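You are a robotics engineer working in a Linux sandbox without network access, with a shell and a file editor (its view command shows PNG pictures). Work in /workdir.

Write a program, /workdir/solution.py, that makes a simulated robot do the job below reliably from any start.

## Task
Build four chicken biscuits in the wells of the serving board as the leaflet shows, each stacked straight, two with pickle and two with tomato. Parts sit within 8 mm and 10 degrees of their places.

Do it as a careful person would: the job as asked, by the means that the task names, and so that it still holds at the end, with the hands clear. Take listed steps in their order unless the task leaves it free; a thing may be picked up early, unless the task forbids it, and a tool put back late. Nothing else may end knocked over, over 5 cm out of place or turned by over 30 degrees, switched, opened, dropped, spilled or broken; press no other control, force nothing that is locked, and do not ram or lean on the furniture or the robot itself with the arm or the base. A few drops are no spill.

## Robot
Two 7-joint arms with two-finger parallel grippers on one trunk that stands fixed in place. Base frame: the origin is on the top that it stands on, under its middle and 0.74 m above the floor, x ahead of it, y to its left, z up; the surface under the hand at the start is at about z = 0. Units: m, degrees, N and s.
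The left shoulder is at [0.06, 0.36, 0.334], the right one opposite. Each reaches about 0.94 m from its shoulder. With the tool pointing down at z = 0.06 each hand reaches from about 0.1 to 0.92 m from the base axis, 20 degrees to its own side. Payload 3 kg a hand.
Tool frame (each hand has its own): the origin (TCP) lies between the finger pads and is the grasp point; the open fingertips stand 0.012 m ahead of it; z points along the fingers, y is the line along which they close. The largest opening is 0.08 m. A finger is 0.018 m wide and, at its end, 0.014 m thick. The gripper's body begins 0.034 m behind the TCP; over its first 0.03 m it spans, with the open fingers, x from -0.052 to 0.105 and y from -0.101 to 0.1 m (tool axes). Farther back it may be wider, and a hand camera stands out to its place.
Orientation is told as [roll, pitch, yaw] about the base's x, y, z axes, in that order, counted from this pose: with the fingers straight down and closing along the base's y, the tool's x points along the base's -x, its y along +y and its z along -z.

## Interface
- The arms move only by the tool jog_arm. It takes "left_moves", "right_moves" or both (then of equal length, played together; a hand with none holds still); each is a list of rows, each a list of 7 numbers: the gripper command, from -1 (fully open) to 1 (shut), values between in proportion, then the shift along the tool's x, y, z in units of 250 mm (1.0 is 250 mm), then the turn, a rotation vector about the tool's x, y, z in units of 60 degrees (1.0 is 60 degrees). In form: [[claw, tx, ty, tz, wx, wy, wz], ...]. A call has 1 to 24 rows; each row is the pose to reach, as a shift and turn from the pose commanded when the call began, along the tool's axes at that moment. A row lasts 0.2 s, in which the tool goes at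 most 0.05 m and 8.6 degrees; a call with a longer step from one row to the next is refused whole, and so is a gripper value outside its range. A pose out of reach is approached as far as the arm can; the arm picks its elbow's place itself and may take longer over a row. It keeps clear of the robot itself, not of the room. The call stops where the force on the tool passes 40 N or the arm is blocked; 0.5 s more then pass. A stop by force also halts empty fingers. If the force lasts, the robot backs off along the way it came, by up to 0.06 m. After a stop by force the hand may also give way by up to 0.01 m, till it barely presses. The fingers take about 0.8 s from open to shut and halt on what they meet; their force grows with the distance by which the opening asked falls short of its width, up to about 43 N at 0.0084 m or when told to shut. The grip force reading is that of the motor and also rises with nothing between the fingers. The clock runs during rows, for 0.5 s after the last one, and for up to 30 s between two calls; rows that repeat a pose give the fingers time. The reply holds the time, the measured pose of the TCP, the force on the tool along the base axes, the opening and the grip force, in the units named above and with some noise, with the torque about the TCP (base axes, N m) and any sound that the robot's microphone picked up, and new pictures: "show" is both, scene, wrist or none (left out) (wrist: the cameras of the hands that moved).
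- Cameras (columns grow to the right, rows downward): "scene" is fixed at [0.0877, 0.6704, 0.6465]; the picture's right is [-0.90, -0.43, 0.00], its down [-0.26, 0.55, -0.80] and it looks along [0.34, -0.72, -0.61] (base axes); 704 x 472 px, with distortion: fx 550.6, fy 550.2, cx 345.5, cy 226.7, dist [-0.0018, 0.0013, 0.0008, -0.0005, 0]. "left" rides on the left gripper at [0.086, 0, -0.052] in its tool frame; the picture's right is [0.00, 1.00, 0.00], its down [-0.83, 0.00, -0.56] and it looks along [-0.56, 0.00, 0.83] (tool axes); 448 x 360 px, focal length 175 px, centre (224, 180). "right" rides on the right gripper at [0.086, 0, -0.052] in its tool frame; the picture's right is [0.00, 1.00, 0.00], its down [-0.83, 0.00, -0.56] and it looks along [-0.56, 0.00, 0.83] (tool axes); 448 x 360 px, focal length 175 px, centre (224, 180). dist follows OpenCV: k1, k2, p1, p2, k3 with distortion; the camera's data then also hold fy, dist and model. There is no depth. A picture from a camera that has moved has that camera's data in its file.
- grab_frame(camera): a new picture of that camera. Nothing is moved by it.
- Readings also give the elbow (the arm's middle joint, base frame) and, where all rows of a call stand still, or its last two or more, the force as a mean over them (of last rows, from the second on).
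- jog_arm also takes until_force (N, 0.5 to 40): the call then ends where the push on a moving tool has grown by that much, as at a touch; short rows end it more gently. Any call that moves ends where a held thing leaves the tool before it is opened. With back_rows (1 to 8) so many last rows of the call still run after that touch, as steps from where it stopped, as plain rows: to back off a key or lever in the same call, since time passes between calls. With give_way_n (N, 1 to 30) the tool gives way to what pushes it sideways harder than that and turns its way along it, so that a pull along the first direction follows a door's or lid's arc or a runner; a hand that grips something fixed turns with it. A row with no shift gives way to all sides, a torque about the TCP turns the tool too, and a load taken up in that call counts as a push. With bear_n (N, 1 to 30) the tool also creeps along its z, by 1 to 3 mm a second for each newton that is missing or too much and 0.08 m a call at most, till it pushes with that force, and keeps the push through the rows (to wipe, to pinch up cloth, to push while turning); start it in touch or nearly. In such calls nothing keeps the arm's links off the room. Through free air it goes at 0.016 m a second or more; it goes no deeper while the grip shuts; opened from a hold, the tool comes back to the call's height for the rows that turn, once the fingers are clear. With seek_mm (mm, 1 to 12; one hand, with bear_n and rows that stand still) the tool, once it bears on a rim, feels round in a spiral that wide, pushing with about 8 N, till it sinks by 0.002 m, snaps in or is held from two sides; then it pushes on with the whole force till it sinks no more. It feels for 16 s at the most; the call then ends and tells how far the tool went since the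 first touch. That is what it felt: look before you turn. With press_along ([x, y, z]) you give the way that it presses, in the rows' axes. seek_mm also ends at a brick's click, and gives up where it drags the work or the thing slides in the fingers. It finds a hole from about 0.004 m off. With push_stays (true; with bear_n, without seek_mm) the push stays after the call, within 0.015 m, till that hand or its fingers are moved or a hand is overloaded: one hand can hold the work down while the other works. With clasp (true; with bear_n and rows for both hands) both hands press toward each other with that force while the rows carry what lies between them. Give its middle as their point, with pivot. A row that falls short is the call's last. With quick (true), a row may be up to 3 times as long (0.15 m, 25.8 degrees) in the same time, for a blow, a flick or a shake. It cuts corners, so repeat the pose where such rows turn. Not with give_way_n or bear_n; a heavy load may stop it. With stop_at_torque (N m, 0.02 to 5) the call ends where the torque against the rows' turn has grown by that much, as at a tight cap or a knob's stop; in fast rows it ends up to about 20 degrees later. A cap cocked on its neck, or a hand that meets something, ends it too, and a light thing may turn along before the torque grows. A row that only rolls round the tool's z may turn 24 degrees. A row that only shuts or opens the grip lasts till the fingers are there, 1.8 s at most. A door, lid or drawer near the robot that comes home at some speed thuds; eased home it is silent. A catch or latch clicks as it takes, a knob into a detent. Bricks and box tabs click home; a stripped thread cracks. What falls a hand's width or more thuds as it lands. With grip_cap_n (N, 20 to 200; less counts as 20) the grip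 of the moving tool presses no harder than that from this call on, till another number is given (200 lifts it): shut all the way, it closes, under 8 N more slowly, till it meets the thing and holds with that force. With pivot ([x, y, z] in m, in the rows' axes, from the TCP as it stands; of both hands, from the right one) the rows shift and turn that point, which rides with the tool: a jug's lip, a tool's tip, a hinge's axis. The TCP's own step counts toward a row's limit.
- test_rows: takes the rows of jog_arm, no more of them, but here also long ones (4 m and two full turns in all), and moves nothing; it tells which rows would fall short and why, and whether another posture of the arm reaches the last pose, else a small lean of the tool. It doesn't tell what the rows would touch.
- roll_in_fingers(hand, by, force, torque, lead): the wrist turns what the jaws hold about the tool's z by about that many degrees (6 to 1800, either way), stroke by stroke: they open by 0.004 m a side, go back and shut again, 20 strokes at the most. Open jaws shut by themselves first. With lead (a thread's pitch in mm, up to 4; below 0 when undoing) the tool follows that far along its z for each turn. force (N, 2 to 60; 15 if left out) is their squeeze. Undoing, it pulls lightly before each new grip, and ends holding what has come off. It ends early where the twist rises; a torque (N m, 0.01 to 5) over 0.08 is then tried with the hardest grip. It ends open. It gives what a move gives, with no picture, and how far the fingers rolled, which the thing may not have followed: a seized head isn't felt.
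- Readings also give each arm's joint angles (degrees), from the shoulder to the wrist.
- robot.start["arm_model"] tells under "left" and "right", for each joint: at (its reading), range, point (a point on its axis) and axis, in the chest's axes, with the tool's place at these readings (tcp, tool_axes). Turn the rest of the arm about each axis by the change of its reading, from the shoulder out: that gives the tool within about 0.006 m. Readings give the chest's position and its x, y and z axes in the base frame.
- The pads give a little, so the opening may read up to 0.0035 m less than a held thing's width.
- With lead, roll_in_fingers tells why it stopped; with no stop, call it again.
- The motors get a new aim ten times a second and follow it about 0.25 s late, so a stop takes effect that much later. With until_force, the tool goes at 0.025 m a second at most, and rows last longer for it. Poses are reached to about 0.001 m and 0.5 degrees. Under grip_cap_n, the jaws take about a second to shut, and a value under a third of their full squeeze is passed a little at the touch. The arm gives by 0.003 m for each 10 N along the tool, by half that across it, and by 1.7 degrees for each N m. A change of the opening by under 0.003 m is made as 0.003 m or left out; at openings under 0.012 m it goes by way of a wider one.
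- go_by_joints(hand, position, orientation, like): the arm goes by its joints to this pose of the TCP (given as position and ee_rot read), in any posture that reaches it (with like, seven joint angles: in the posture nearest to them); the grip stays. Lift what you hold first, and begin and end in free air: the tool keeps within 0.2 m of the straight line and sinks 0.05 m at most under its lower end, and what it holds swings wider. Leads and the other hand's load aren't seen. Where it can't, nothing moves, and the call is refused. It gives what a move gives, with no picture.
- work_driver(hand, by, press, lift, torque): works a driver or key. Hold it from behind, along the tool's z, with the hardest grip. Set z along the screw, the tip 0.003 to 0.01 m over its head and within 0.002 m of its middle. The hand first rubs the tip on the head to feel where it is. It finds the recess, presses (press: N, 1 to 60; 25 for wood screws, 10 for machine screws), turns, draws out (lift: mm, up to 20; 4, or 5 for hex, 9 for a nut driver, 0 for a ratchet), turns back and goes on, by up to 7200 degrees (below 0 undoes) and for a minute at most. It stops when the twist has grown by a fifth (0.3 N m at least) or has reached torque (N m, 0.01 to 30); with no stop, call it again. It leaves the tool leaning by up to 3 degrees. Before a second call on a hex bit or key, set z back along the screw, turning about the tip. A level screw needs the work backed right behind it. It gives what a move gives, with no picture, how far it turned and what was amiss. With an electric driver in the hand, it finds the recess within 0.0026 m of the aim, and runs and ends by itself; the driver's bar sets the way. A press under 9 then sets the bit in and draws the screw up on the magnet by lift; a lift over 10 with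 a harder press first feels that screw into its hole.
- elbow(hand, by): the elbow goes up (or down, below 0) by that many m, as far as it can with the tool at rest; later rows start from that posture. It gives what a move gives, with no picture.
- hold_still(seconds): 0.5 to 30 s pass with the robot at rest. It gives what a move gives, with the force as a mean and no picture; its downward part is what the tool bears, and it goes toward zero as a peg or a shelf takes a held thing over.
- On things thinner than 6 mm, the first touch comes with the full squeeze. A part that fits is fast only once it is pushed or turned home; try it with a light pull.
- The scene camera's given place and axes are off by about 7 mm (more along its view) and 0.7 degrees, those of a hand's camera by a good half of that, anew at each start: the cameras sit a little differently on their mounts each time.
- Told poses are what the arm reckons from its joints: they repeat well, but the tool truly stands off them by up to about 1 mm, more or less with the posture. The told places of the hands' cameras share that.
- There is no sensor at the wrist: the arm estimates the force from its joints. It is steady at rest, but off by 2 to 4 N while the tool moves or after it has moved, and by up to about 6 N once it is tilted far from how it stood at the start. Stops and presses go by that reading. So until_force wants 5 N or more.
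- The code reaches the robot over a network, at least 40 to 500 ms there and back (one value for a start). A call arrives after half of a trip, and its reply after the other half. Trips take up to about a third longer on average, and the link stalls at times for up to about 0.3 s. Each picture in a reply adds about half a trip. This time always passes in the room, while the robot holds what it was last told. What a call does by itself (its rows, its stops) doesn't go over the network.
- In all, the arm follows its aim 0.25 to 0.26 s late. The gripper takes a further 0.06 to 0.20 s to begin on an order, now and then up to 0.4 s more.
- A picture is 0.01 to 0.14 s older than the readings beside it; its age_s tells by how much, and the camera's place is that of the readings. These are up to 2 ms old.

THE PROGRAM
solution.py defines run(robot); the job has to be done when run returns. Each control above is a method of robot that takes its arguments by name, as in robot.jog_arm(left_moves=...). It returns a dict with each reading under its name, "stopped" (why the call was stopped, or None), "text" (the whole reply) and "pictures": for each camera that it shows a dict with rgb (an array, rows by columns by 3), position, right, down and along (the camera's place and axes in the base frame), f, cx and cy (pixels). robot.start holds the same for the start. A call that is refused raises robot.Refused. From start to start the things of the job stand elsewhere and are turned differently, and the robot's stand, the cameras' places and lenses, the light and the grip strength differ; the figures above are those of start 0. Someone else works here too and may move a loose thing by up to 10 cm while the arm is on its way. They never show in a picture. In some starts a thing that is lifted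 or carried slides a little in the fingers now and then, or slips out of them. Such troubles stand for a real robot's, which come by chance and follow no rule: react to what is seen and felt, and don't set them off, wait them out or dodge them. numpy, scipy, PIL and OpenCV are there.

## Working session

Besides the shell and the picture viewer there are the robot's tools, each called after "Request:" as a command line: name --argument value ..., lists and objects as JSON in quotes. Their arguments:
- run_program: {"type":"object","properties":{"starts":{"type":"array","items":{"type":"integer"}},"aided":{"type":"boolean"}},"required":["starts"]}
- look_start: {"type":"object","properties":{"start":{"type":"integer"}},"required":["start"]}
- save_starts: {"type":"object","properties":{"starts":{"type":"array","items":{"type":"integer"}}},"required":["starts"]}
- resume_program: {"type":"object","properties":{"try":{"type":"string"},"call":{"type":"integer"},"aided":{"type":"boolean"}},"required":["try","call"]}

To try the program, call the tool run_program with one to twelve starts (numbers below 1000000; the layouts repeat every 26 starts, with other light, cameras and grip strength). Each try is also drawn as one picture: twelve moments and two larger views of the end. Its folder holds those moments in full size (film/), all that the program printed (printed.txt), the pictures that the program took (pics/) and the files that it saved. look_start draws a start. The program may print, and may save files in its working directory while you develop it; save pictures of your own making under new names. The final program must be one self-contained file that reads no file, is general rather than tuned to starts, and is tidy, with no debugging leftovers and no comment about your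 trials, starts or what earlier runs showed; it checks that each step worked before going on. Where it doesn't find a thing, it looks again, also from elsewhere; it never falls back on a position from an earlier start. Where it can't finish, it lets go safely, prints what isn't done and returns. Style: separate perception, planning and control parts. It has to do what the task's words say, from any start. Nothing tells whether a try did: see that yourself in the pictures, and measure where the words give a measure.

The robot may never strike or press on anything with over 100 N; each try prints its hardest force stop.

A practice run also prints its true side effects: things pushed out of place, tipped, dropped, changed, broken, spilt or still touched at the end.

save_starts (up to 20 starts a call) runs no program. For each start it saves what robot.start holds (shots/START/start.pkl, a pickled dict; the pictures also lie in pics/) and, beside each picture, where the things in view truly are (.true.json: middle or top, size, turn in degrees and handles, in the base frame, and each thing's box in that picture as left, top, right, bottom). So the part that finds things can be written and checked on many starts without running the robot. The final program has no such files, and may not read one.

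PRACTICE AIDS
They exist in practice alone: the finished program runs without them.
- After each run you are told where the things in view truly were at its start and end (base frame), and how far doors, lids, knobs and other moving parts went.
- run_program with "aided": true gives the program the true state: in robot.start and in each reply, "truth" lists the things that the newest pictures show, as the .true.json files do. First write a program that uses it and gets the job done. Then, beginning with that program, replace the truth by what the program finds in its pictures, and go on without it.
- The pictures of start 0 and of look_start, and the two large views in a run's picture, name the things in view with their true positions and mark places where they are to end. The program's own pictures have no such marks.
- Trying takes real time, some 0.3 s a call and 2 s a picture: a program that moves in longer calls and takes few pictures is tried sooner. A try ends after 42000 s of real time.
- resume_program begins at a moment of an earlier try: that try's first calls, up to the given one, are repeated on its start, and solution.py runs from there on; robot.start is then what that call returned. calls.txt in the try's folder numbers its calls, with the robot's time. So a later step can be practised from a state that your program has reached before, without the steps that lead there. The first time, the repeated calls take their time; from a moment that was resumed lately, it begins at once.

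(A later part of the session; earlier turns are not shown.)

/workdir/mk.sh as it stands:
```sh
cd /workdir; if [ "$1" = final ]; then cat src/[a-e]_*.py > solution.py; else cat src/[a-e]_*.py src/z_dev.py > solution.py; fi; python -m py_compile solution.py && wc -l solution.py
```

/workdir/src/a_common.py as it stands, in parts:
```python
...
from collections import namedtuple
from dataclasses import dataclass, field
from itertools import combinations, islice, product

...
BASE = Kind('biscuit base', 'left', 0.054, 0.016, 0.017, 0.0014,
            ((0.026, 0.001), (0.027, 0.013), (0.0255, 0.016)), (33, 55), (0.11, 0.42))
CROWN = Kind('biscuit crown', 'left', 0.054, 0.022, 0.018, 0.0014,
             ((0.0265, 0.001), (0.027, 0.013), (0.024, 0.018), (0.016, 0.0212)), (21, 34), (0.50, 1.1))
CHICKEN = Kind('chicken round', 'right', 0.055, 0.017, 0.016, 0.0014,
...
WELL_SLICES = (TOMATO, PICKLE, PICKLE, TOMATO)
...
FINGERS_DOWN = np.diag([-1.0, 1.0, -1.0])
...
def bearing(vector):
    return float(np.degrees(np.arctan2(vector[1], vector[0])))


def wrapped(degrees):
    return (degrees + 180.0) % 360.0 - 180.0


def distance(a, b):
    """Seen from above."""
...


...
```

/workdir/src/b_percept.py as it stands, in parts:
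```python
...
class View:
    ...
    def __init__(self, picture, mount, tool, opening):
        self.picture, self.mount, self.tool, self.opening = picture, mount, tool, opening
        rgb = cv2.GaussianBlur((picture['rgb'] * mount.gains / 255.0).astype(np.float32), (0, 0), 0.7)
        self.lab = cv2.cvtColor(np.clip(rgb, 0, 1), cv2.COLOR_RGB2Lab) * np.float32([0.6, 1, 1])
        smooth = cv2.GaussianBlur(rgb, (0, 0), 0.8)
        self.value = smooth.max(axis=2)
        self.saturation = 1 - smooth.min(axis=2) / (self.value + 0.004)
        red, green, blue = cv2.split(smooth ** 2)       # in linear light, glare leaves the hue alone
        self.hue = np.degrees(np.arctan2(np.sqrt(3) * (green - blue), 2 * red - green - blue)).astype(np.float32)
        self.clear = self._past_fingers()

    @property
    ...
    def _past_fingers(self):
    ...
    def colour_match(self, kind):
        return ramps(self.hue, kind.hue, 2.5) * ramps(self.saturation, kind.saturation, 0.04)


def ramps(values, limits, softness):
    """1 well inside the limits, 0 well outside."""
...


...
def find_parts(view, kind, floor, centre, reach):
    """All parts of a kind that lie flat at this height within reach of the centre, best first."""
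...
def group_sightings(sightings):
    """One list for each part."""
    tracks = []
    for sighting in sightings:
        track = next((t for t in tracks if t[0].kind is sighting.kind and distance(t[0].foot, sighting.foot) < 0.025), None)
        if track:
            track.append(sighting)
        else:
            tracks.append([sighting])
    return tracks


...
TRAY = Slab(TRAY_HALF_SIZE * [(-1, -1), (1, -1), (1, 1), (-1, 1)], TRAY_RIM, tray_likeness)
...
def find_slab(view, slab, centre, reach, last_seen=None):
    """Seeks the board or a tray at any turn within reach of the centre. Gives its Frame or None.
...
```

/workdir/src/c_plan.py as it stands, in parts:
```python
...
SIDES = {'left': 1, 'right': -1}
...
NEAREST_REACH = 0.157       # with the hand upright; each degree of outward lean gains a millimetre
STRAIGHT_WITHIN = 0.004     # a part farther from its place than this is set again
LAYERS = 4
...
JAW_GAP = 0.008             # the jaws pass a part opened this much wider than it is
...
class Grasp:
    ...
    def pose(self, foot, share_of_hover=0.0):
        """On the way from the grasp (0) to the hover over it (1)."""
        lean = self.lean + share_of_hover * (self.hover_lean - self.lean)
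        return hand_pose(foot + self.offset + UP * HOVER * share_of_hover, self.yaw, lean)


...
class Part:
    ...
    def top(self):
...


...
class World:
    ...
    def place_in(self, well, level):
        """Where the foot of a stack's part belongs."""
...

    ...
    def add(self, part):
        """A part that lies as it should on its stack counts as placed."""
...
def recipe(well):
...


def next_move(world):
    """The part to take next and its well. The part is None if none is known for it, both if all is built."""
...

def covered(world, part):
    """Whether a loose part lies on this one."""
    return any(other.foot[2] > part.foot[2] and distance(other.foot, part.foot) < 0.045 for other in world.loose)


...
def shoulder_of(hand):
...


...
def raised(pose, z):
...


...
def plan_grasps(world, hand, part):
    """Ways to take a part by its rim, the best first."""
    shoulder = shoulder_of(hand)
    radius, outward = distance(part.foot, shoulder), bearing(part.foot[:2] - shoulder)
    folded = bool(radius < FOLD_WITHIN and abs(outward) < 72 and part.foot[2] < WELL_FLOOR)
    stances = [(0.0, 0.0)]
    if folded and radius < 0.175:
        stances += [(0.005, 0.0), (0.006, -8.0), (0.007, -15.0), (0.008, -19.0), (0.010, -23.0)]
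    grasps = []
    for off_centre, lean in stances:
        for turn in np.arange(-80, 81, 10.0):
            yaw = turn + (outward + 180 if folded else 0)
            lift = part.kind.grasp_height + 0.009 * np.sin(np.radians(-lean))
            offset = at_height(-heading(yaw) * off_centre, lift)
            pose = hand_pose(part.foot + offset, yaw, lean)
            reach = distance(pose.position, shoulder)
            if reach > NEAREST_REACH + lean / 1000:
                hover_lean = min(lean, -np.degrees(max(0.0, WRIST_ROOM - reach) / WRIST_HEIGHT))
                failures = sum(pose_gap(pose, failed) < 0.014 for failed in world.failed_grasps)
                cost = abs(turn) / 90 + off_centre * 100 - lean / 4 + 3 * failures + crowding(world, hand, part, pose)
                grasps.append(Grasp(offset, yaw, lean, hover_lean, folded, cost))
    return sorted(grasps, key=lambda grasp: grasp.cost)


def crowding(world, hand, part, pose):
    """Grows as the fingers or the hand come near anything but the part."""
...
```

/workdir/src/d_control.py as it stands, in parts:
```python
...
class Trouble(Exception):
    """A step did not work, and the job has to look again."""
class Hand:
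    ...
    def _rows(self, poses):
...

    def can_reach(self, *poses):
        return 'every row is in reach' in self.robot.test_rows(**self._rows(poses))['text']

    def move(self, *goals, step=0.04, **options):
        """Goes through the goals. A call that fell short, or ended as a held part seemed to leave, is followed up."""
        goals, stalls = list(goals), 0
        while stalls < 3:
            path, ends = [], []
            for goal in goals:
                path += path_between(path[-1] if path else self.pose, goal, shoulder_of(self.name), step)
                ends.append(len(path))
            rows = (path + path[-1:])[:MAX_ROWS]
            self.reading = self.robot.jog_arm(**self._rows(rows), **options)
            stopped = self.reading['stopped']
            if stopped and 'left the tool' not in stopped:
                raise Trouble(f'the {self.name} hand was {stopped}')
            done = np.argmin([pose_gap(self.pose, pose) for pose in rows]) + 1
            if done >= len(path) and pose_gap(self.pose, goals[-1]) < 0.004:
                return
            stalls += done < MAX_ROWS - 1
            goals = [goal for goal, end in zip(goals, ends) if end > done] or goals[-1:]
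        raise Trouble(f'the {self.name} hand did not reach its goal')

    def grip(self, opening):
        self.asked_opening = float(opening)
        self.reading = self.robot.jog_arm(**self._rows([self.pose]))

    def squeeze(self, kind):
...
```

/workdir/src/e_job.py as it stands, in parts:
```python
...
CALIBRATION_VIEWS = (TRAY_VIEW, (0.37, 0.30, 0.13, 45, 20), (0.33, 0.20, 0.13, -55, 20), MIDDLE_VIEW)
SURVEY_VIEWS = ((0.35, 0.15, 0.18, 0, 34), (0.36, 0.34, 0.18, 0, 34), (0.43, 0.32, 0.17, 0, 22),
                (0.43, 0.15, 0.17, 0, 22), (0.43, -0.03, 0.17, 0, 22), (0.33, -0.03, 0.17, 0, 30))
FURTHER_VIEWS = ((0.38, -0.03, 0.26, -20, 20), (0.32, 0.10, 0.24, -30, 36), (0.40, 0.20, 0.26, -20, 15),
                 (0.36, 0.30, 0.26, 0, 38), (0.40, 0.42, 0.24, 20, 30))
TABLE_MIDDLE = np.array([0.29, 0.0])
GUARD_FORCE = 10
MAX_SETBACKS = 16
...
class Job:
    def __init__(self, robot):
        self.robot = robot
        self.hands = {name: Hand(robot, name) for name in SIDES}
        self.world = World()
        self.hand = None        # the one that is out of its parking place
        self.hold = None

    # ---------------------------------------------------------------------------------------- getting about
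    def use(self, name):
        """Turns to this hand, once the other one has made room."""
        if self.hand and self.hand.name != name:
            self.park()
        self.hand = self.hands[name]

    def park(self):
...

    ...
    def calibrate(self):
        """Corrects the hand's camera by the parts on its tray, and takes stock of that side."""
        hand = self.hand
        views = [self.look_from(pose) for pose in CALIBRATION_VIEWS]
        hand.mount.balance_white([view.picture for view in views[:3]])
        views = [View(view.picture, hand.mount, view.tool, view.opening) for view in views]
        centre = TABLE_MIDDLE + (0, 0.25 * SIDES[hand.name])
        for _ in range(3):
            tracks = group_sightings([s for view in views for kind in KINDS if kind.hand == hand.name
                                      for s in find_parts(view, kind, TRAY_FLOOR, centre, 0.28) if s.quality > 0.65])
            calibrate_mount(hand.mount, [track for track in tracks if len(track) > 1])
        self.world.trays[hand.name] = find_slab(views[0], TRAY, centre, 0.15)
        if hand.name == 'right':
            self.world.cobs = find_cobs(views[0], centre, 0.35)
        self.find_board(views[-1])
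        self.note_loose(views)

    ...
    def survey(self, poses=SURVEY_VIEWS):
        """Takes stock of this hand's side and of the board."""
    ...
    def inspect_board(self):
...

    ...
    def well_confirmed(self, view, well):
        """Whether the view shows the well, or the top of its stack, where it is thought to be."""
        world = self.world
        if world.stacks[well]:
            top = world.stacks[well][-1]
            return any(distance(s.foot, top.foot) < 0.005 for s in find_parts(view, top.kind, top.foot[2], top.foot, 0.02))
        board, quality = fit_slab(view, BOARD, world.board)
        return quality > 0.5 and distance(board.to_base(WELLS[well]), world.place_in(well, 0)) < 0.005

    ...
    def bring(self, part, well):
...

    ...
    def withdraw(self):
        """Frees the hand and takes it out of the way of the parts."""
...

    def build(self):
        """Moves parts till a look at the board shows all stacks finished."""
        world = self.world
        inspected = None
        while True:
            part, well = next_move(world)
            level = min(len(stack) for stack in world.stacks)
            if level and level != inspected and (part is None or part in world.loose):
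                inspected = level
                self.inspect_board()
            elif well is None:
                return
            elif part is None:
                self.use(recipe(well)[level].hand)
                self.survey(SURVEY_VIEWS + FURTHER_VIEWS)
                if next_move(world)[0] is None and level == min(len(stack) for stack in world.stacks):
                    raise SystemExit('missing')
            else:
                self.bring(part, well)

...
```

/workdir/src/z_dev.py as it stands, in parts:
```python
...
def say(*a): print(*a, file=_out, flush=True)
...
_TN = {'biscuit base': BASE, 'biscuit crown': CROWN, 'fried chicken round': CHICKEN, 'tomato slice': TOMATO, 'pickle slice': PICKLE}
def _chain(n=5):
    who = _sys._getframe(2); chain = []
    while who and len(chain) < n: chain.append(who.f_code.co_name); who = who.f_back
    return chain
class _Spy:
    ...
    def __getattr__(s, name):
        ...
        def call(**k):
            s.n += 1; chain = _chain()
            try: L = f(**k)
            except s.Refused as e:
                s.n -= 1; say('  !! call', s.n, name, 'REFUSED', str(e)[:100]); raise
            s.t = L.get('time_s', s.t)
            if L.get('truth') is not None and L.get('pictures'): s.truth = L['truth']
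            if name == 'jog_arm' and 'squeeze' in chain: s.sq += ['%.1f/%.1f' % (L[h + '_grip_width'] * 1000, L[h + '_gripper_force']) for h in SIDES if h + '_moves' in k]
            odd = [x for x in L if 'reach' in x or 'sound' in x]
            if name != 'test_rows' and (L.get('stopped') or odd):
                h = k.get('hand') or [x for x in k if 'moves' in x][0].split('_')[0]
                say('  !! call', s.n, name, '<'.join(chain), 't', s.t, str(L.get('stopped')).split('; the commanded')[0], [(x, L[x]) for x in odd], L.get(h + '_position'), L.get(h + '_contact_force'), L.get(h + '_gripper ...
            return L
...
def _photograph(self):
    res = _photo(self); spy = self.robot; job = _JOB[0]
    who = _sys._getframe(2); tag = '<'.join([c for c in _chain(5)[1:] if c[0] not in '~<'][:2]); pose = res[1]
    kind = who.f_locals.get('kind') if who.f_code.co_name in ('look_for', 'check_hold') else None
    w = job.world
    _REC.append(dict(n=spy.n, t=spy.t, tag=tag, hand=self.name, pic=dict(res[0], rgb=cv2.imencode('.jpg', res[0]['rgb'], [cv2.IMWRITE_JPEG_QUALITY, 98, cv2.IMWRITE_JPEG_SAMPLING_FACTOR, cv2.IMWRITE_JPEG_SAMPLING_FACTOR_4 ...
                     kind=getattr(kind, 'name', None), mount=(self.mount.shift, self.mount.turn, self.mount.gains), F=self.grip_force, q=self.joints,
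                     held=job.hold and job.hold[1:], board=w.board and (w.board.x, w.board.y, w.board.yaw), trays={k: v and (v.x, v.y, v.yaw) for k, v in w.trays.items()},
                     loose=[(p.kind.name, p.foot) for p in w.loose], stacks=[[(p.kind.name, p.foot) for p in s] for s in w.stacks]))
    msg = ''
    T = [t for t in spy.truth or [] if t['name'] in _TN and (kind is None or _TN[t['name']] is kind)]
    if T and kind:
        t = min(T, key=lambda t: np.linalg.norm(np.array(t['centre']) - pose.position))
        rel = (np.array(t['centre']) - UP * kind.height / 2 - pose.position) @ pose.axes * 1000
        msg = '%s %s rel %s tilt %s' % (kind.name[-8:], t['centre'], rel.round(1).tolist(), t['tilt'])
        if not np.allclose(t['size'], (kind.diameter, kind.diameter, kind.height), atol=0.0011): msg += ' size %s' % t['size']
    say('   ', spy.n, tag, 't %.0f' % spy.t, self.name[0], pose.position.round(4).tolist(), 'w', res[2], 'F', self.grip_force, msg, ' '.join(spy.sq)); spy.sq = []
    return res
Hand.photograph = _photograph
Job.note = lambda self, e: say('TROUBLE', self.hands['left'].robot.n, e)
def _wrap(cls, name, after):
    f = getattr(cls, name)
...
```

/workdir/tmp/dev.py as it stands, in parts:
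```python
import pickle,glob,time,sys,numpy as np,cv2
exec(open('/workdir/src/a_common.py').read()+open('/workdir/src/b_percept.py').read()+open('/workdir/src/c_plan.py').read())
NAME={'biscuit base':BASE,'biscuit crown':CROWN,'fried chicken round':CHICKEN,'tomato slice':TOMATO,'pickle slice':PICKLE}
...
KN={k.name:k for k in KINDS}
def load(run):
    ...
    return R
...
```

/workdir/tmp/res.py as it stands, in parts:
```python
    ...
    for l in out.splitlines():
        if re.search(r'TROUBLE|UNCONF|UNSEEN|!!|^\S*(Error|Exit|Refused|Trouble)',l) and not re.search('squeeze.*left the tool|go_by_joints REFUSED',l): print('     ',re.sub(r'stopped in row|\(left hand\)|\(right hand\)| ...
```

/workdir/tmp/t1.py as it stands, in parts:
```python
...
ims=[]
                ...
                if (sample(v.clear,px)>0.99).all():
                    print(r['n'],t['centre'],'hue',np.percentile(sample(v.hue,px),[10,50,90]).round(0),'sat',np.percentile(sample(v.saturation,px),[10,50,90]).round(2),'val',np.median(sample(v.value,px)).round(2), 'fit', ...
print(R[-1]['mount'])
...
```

```bash
cd /workdir && grep -nE "^ *(43[4-9]|46[0-5]|48[5-9]|49[0-3])\b" runs/029_start5/calls.txt | cut -c1-420; python - <<'E'
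exec(open('/workdir/tmp/dev.py').read())
import os
for d in sorted(glob.glob('/workdir/runs/02[89]*')):
    R=pickle.load(open(d+'/rec.pkl','rb'))
    for r in R:
        rr=distance(r['pos'],shoulder_of(r['hand']))
        if r['tag'].startswith('look_for<pick') and rr<0.215:
            e=Rotation.from_matrix(r['axes']@FINGERS_DOWN).as_euler('ZYX',degrees=True)
            out=bearing(r['pos'][:2]-shoulder_of(r['hand']))
            print(d[-7:],r['n'],r['hand'][0],'r %.3f z %.3f out %.0f turn %.0f lean %.0f'%(rr,r['pos'][2],out,wrapped(e[0]-out-180),e[1]),r['q'].round(0))
E
```

```text
434:434 614.8 s jog_arm
435:435 614.9 s test_rows
436:436 617.6 s jog_arm
437:437 617.7 s grab_frame
438:438 618.6 s jog_arm
439:439 619.6 s jog_arm
460:460 653.1 s go_by_joints
461:461 653.2 s test_rows
462:462 656.6 s jog_arm
463:463 656.7 s grab_frame
464:464 657.6 s jog_arm
465:465 658.6 s jog_arm
485:485 688.4 s jog_arm
486:486 692.9 s go_by_joints
487:487 693.0 s test_rows
488:488 695.1 s jog_arm
489:489 695.2 s grab_frame
490:490 696.3 s jog_arm
491:491 698.1 s jog_arm
492:492 699.1 s jog_arm
493:493 700.5 s jog_arm
_start0 192 r r 0.204 z 0.056 out 33 turn -0 lean -3 [  55.   14.  -32.  159. -149.  -13.  -40.]
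_start0 274 r r 0.175 z 0.055 out 4 turn -40 lean -11 [  24.   18.  -43.  164. -129.  -20.  -32.]
_start0 362 l r 0.181 z 0.057 out -33 turn 0 lean -9 [  60.   18.  -35.  158. -152.  -19.  -35.]
start12 68 l r 0.198 z 0.057 out -22 turn -20 lean -5 [  50.   15.  -34.  158. -156.  -15.  -49.]
start12 95 l r 0.139 z 0.060 out -30 turn 0 lean -21 [  60.   24.  -36.  158. -154.  -26.  -32.]
start12 110 l r 0.197 z 0.057 out -22 turn -30 lean -5 [  57.   16.  -41.  159. -150.  -15.  -66.]
start12 264 r r 0.212 z 0.054 out 38 turn 10 lean -1 [  55.   13.  -27.  159. -151.  -11.  -47.]
start12 287 r r 0.162 z 0.056 out 53 turn -20 lean -14 [  69.   20.  -31.  159. -148.  -22.  -26.]
start12 354 l r 0.198 z 0.058 out 7 turn 20 lean -5 [  23.   16.  -45.  161. -137.  -16.  -36.]
start12 377 l r 0.139 z 0.062 out 15 turn 19 lean -21 [  16.   26.  -48.  161. -138.  -29.  -41.]
start12 380 l r 0.141 z 0.060 out 18 turn 28 lean -20 [   9.   26.  -48.  162. -132.  -30.  -41.]
start12 429 l r 0.139 z 0.061 out 16 turn 19 lean -21 [  15.   26.  -48.  161. -138.  -30.  -40.]
start12 447 l r 0.199 z 0.059 out 7 turn 30 lean -4 [  26.   16.  -50.  163. -130.  -17.  -36.]
_start9 180 r r 0.214 z 0.057 out 40 turn -10 lean -0 [  60.   13.  -32.  160. -145.  -12.  -36.]
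_start9 268 r r 0.157 z 0.054 out 14 turn -0 lean -16 [  44.   22.  -39.  158. -149.  -23.  -39.]
_start9 368 l r 0.166 z 0.058 out -36 turn 20 lean -13 [  56.   19.  -36.  160. -144.  -21.  -30.]
_start1 84 l r 0.207 z 0.057 out -33 turn -1 lean -2 [  55.   14.  -31.  159. -150.  -13.  -39.]
_start1 256 r r 0.185 z 0.055 out 37 turn -10 lean -9 [  59.   17.  -33.  159. -149.  -18.  -32.]
_start1 368 l r 0.175 z 0.058 out -5 turn -20 lean -11 [  46.   20.  -45.  159. -151.  -20.  -52.]
start10 86 l r 0.160 z 0.057 out -37 turn 0 lean -16 [  65.   21.  -35.  158. -153.  -23.  -33.]
start10 254 r r 0.201 z 0.054 out 37 turn -30 lean -3 [  58.   14.  -35.  162. -138.  -14.  -26.]
start10 325 l r 0.210 z 0.058 out -2 turn 30 lean -1 [  30.   13.  -44.  163. -133.  -13.  -31.]
start10 350 l r 0.147 z 0.061 out -0 turn -19 lean -18 [  42.   23.  -42.  158. -156.  -24.  -43.]
start10 352 l r 0.187 z 0.086 out -0 turn -19 lean -18 [  49.   24.  -50.  152. -158.  -32.  -41.]
start10 379 l r 0.179 z 0.057 out -31 turn 1 lean -10 [  59.   18.  -37.  158. -151.  -19.  -35.]
start11 93 l r 0.199 z 0.058 out -17 turn -30 lean -4 [  49.   15.  -39.  159. -152.  -14.  -64.]
start11 131 l r 0.141 z 0.060 out -23 turn -10 lean -20 [  60.   25.  -40.  158. -154.  -26.  -38.]
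start11 147 l r 0.200 z 0.057 out -18 turn -30 lean -4 [  47.   15.  -36.  158. -154.  -14.  -60.]
_start2 185 r r 0.210 z 0.056 out 34 turn 0 lean -1 [  54.   13.  -30.  159. -148.  -12.  -42.]
_start2 269 r r 0.175 z 0.055 out 7 turn -40 lean -11 [  27.   18.  -42.  164. -130.  -20.  -31.]
_start2 360 l r 0.169 z 0.058 out -43 turn 20 lean -13 [  63.   19.  -35.  159. -146.  -21.  -28.]
_start3 86 l r 0.196 z 0.057 out -48 turn -0 lean -5 [  71.   15.  -31.  158. -153.  -15.  -34.]
_start3 283 r r 0.194 z 0.054 out 5 turn 40 lean -6 [  39.   16.  -38.  159. -154.  -14.  -69.]
_start3 377 l r 0.171 z 0.058 out -18 turn 30 lean -12 [  39.   18.  -40.  162. -138.  -21.  -30.]
_start4 98 l r 0.158 z 0.058 out -23 turn -10 lean -16 [  56.   22.  -37.  158. -155.  -22.  -38.]
_start4 368 l r 0.157 z 0.057 out 15 turn 19 lean -16 [  15.   23.  -47.  162. -136.  -25.  -42.]
_start5 68 l r 0.209 z 0.057 out -18 turn -20 lean -1 [  37.   13.  -28.  159. -153.  -12.  -55.]
_start5 101 l r 0.150 z 0.060 out -25 turn -10 lean -18 [  62.   23.  -40.  158. -154.  -24.  -39.]
_start5 119 l r 0.199 z 0.057 out -21 turn -30 lean -4 [  63.   17.  -54.  162. -135.  -15.  -84.]
_start5 308 r r 0.200 z 0.055 out 39 turn 20 lean -4 [  67.   15.  -35.  159. -150.  -14.  -57.]
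_start5 330 r r 0.160 z 0.055 out 56 turn -19 lean -15 [  72.   20.  -30.  159. -149.  -22.  -26.]
_start5 395 l r 0.207 z 0.058 out 10 turn 30 lean -2 [  20.   14.  -46.  163. -131.  -14.  -33.]
_start5 422 l r 0.147 z 0.061 out 17 turn 29 lean -18 [  11.   24.  -49.  163. -133.  -28.  -39.]
_start5 437 l r 0.195 z 0.058 out 11 turn 30 lean -6 [  26.   18.  -54.  164. -125.  -19.  -42.]
_start5 463 l r 0.194 z 0.058 out 11 turn 50 lean -6 [  17.   15.  -49.  166. -123.  -17.  -28.]
_start5 489 l r 0.195 z 0.058 out 11 turn -50 lean -6 [  28.   15.  -42.  159. -154.  -14.  -78.]
_start7 178 r r 0.197 z 0.056 out 38 turn -0 lean -5 [  60.   15.  -32.  159. -151.  -15.  -37.]
_start7 262 r r 0.168 z 0.054 out 7 turn -30 lean -13 [  29.   20.  -42.  162. -134.  -22.  -35.]
_start7 345 l r 0.195 z 0.058 out -33 turn -0 lean -5 [  58.   15.  -34.  159. -151.  -16.  -38.]
_start8 92 l r 0.182 z 0.057 out -34 turn 10 lean -9 [  58.   18.  -36.  159. -148.  -19.  -32.]
_start8 344 l r 0.203 z 0.059 out 3 turn -30 lean -3 [  25.   14.  -34.  159. -154.  -14.  -62.]
_start8 371 l r 0.143 z 0.061 out -2 turn -9 lean -20 [  41.   24.  -42.  158. -152.  -26.  -40.]
_start8 386 l r 0.193 z 0.058 out -1 turn -0 lean -6 [  31.   16.  -40.  159. -147.  -17.  -42.]
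```

```bash
cd /workdir && grep -B7 -A16 "TROUBLE 382" runs/029_start4/out.txt | grep -v "look_from<survey" | cut -c1-200; cat > tmp/moved.py <<'E'
"""parts that moved without the robot: python tmp/moved.py 029"""
exec(open('/workdir/tmp/dev.py').read())
import os,re
for pre in sys.argv[1:]:
  for d in sorted(glob.glob(f'/workdir/runs/{pre}*')):
    R=pickle.load(open(d+'/rec.pkl','rb')); out=open(d+'/out.txt').read()
    for m in re.finditer(r'TROUBLE (\d+) a (\S+ \S+) (.*)',out):
        n=int(m[1]); k=KN.get(m[2])
        if not k: continue
        g=re.findall(r'grasp '+m[2]+r' (\[.*?\])',out[:m.start()])[-1]
        old=[np.array(t['centre']) for r in R if r['n']<n-8 for t in r['truth'] or [] if NAME.get(t['name']) is k]
        new={tuple(t['centre'])+(t['tilt'],) for r in R if n-4<r['n']<n+24 for t in r['truth'] or [] if NAME.get(t['name']) is k and all(np.linalg.norm(o-t['centre'])>0.003 for o in old)}
        print(d[-7:],n,m[2],m[3][:12],'from',g,'to',new)
E
python tmp/moved.py 028 029
```

```text
      placed 0 [0.3359, 0.0935, 0.055] off 1.6
  grasp biscuit crown [0.2089, 0.3967, 0.004] r 0.153 off 5 yaw 214 lean 0/-16 fold 1 cost 1.82
    368 look_for<pick t 515 l [0.2122, 0.3996, 0.0574] w 0.0621 F 0.2 it crown [0.209, 0.397, 0.015] rel [10.4, -0.0, 52.5] tilt 0 
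    377 check_hold<pick t 526 l [0.2225, 0.4014, 0.058] w 0.0525 F 2.5 it crown [0.219, 0.399, 0.053] rel [0.1, -0.0, 16.6] tilt 15 55.1/0.1 52.5/1.3 61.5/0.1 54.6/0.1 52.5/2.2
      held ([-5.5, 0.0, 18.0], 'q 0.87 face 0.86')
    382 check_hold<place t 536 l [0.2566, 0.0951, 0.1184] w 0.0517 F 0.0 it crown [0.337, 0.093, 0.066] rel [-80.2, -2.4, 63.7] tilt 0 
      held None
TROUBLE 382 a biscuit crown slipped out of the fingers
    398 look_from<find_board t 552 l [0.3779, 0.0453, 0.1899] w 0.0796 F 0.0  
  board 0.2866 0.0455 -1.3
  loose [('it crown', [0.275, 0.323, 0.004])]
  stacks [(4, 1.7), (4, 0.3), (3, 0.9), (4, 0.8)] 
    400 look_from<find_board t 557 l [0.3761, 0.044, 0.1905] w 0.0796 F 0.1  
  board 0.2864 0.0455 -1.3
  stacks [(4, 1.9), (4, 0.1), (3, 1.2), (4, 0.9)] 
  grasp biscuit crown [0.2755, 0.3232, 0.004] r 0.219 off 0 yaw 170 lean 0/0 fold 1 cost 0.00
    406 look_for<pick t 568 l [0.2759, 0.3224, 0.058] w 0.0615 F 0.0 it crown [0.276, 0.323, 0.015] rel [0.0, -0.7, 54.0] tilt 0 
    412 check_hold<pick t 574 l [0.2747, 0.3234, 0.0589] w 0.0534 F 1.9 it crown [0.275, 0.323, 0.051] rel [0.4, 0.3, 18.9] tilt 0 55.6/0.0 53.4/2.0
_start0 64 biscuit base is not where from [0.2714, 0.1554, 0.004] to {(0.244, -0.112, 0.022, 0)}
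_start1 283 biscuit crown is not where from [0.4407, 0.3571, 0.004] to set()
start10 353 biscuit crown is not where from [0.2011, 0.3618, 0.004] to {(0.215, 0.269, 0.015, 0), (0.366, 0.1, 0.066, 0)}
_start3 134 chicken round is not where from [0.391, -0.2392, 0.004] to {(0.379, 0.0, 0.039, 0)}
_start4 382 biscuit crown slipped out  from [0.2089, 0.3967, 0.004] to {(0.276, 0.323, 0.015, 0)}
_start5 217 chicken round is not where from [0.2246, -0.1616, 0.004] to set()
```

```bash
cd /workdir && python - <<'E'
import re
def sub(f,a,b):
    s=open(f).read(); assert s.count(a)==1,(f,a,s.count(a)); open(f,'w').write(s.replace(a,b))
A,B,C,D,J='src/a_common.py','src/b_percept.py','src/c_plan.py','src/d_control.py','src/e_job.py'
sub(A,"(21, 34), (0.50, 1.1))","(21, 37), (0.50, 1.1))")
sub(B,"""        self.clear = self._past_fingers()
""","""        raw = cv2.blur(picture['rgb'], (3, 3)).astype(np.float32)
        self.burnt_out = ramps(raw[..., 0], (248, 300), 3) * ramps(raw[..., 1], (232, 300), 6)
        self.clear = self._past_fingers()
""")
sub(B,"""        return ramps(self.hue, kind.hue, 2.5) * ramps(self.saturation, kind.saturation, 0.04)
""","""        \"\"\"The pale bases lose their colour in an overexposed picture.\"\"\"
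        match = ramps(self.hue, kind.hue, 2.5) * ramps(self.saturation, kind.saturation, 0.04)
        return np.maximum(match, self.burnt_out) if kind is BASE else match
""")
sub(B,"        self.value = smooth.max(axis=2)\n        self.saturation = 1 - smooth.min(axis=2) / (self.value + 0.004)\n","        self.saturation = 1 - smooth.min(axis=2) / (smooth.max(axis=2) + 0.004)\n")
sub(B,"""        track = next((t for t in tracks if t[0].kind is sighting.kind and distance(t[0].foot, sighting.foot) < 0.025), None)
        if track:
            track.append(sighting)
        else:
""","""        for track in tracks:
            if track[0].kind is sighting.kind and distance(track[0].foot, sighting.foot) < 0.025:
                track.append(sighting)
                break
        else:
""")
sub(C,"""                cost = abs(turn) / 90 + off_centre * 100 - lean / 4 + 3 * failures + crowding(world, hand, part, pose)
""","""                cramp = max(0.0, turn * SIDES[hand]) / 60 if hover_lean else 0.0    # such turns fold the elbow further
                cost = (abs(turn) / 90 + cramp + off_centre * 100 - lean / 4 + 3 * failures
                        + crowding(world, hand, part, pose))
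""")
sub(C,"lean = self.lean + share_of_hover * (self.hover_lean - self.lean)","lean = self.lean + min(1.0, 1.3 * share_of_hover) * (self.hover_lean - self.lean)")
sub(C,'''def covered(world, part):''','''def shortcomings(world):
    """What is still wrong with the stacks, in words."""
    for well, stack in enumerate(world.stacks):
        name = f'stack {well + 1} (with {WELL_SLICES[well].name})'
        for level, kind in enumerate(recipe(well)):
            if level >= len(stack):
                yield f'{name} lacks its {kind.name}'
            elif distance(stack[level].foot, world.place_in(well, level)) > TOLERANCE:
                yield f'the {kind.name} of {name} is off its place'


def covered(world, part):''')
sub(C,"STRAIGHT_WITHIN = 0.004 ","TOLERANCE = 0.008\nSTRAIGHT_WITHIN = 0.004 ")
sub(D,'''    def can_reach(self, *poses):''','''    def _jog(self, poses, **options):
        try:
            self.reading = self.robot.jog_arm(**self._rows(poses), **options)
        except self.robot.Refused as refusal:
            raise Trouble(f'a move of the {self.name} hand was refused: {refusal}') from refusal

    def can_reach(self, *poses):''')
sub(D,"            self.reading = self.robot.jog_arm(**self._rows(rows), **options)\n","            self._jog(rows, **options)\n")
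sub(D,"        self.reading = self.robot.jog_arm(**self._rows([self.pose]))\n","        self._jog([self.pose])\n")
sub(D,"""        return 'every row is in reach' in self.robot.test_rows(**self._rows(poses))['text']
""","""        try:
            return 'every row is in reach' in self.robot.test_rows(**self._rows(poses))['text']
        except self.robot.Refused:
            return False
""")
s=open(J).read()
i=s.index("    def build(self):")
s=s[:i]+'''    def let_go(self):
        """The last resort for a part that could not be laid aside: it is lowered where it is till it touches."""
        if self.hold:
            hand, kind = self.hand, self.hold.part.kind
            with suppress(Trouble):
                hand.move(raised(hand.pose, kind.grasp_height), step=0.005, until_force=GUARD_FORCE)
            hand.grip(kind.diameter + JAW_GAP)
            self.hold = None
            self.withdraw()

    def prepare(self):
        for name in ('right', 'left'):
            if name not in self.calibrated:
                self.use(name)
                self.park()
                self.calibrate()
                self.calibrated.add(name)

    def build(self):
        """Moves parts till a look at the board shows all stacks finished."""
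        world = self.world
        inspected, searches = None, 0
        while True:
            part, well = next_move(world)
            level = min(len(stack) for stack in world.stacks)
            if level and level != inspected and (part is None or part in world.loose):
                inspected = level
                self.inspect_board()
            elif part:
                self.bring(part, well)
                searches = 0
            elif well is None:
                return
            elif searches < len(SEARCHES):
                self.use(recipe(well)[level].hand)
                self.survey(SEARCHES[searches])
                searches += 1
            else:
                print(f'No {recipe(well)[level].name} can be found.')
                return

    def attempt(self, *steps):
        """Whether the steps went without trouble."""
        try:
            for step in steps:
                step()
        except Trouble as trouble:
            print(f'Setback: {trouble}.')
            return False
        return True

    def do(self):
        ended = self.attempt(self.prepare, self.build)
        for _ in range(MAX_SETBACKS):
            ended = ended or self.attempt(self.withdraw, self.prepare, self.survey, self.build)
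        if not ended:
            self.attempt(self.withdraw)
            self.attempt(self.let_go)
        self.attempt(self.park)
        faults = list(shortcomings(self.world))
        print('Not done: ' + '; '.join(faults) + '.' if faults else 'All four chicken biscuits are built.')


def run(robot):
    Job(robot).do()
'''
open(J,'w').write(s)
sub(J,"        self.hand = None        # the one that is out of its parking place\n        self.hold = None\n","        self.hand = self.hands['left']      # the one that may be out of its parking place\n        self.hold = None\n        self.calibrated = set()\n")
sub(J,"        if self.hand and self.hand.name != name:","        if self.hand.name != name:")
sub(J,"TABLE_MIDDLE = np","SEARCHES = (SURVEY_VIEWS + FURTHER_VIEWS, SURVEY_VIEWS + CALIBRATION_VIEWS)\nTABLE_MIDDLE = np")
sub(J,"""        self.world.trays[hand.name] = find_slab(views[0], TRAY, centre, 0.15)
""","""        trays = (find_slab(view, TRAY, centre, 0.15) for view in chain(views[:3], map(self.look_from, FURTHER_VIEWS)))
        tray = next(filter(None, trays), None)
        if not tray:
            raise Trouble(f'the {hand.name} tray was not found')
        self.world.trays[hand.name] = tray
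""")
sub(J,"            return any(distance(s.foot, top.foot) < 0.005 for s in find_parts(view, top.kind, top.foot[2], top.foot, 0.02))\n","            sightings = find_parts(view, top.kind, top.foot[2], top.foot, 0.02)\n            return any(distance(sighting.foot, top.foot) < 0.005 for sighting in sightings)\n")
sub(A,"from dataclasses","from contextlib import suppress\nfrom dataclasses")
sub(A,"import combinations,","import chain, combinations,")
Z='src/z_dev.py'
sub(Z,"Job.note = lambda self, e: say('TROUBLE', self.hands['left'].robot.n, e)\n","import builtins as _bi\ndef print(*a, **k):\n    if 'file' in k: return _bi.print(*a, **k)\n    s = str(a[0]); say('TROUBLE %d %s' % (_JOB[0].robot.n, s[9:]) if s.startswith('Setback') else 'END ' + s)\n")
sub(Z,"def _chain(n=5)","def _calls(n=5)")
s=open(Z).read().replace("chain = _chain()","chain = _calls()").replace("_chain(5)","_calls(5)"); open(Z,'w').write(s)
E
sed -i "s/TROUBLE|UNCONF/END N|TROUBLE|UNCONF/" tmp/res.py tmp/ev.sh; sed -i "s/'val',np.median(sample(v.value,px)).round(2), //" tmp/t1.py; sh mk.sh; awk 'length>120{print FILENAME": "FNR}' src/[a-e]*.py; python tmp/miss.py 028 029 | grep -v "pickle slice z"
```

```text
1379 solution.py
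biscuit base 488 missed 0
chicken round 397 missed 0
tomato slice 214 missed 0
pickle slice 292 missed 72
biscuit crown 351 missed 0
```

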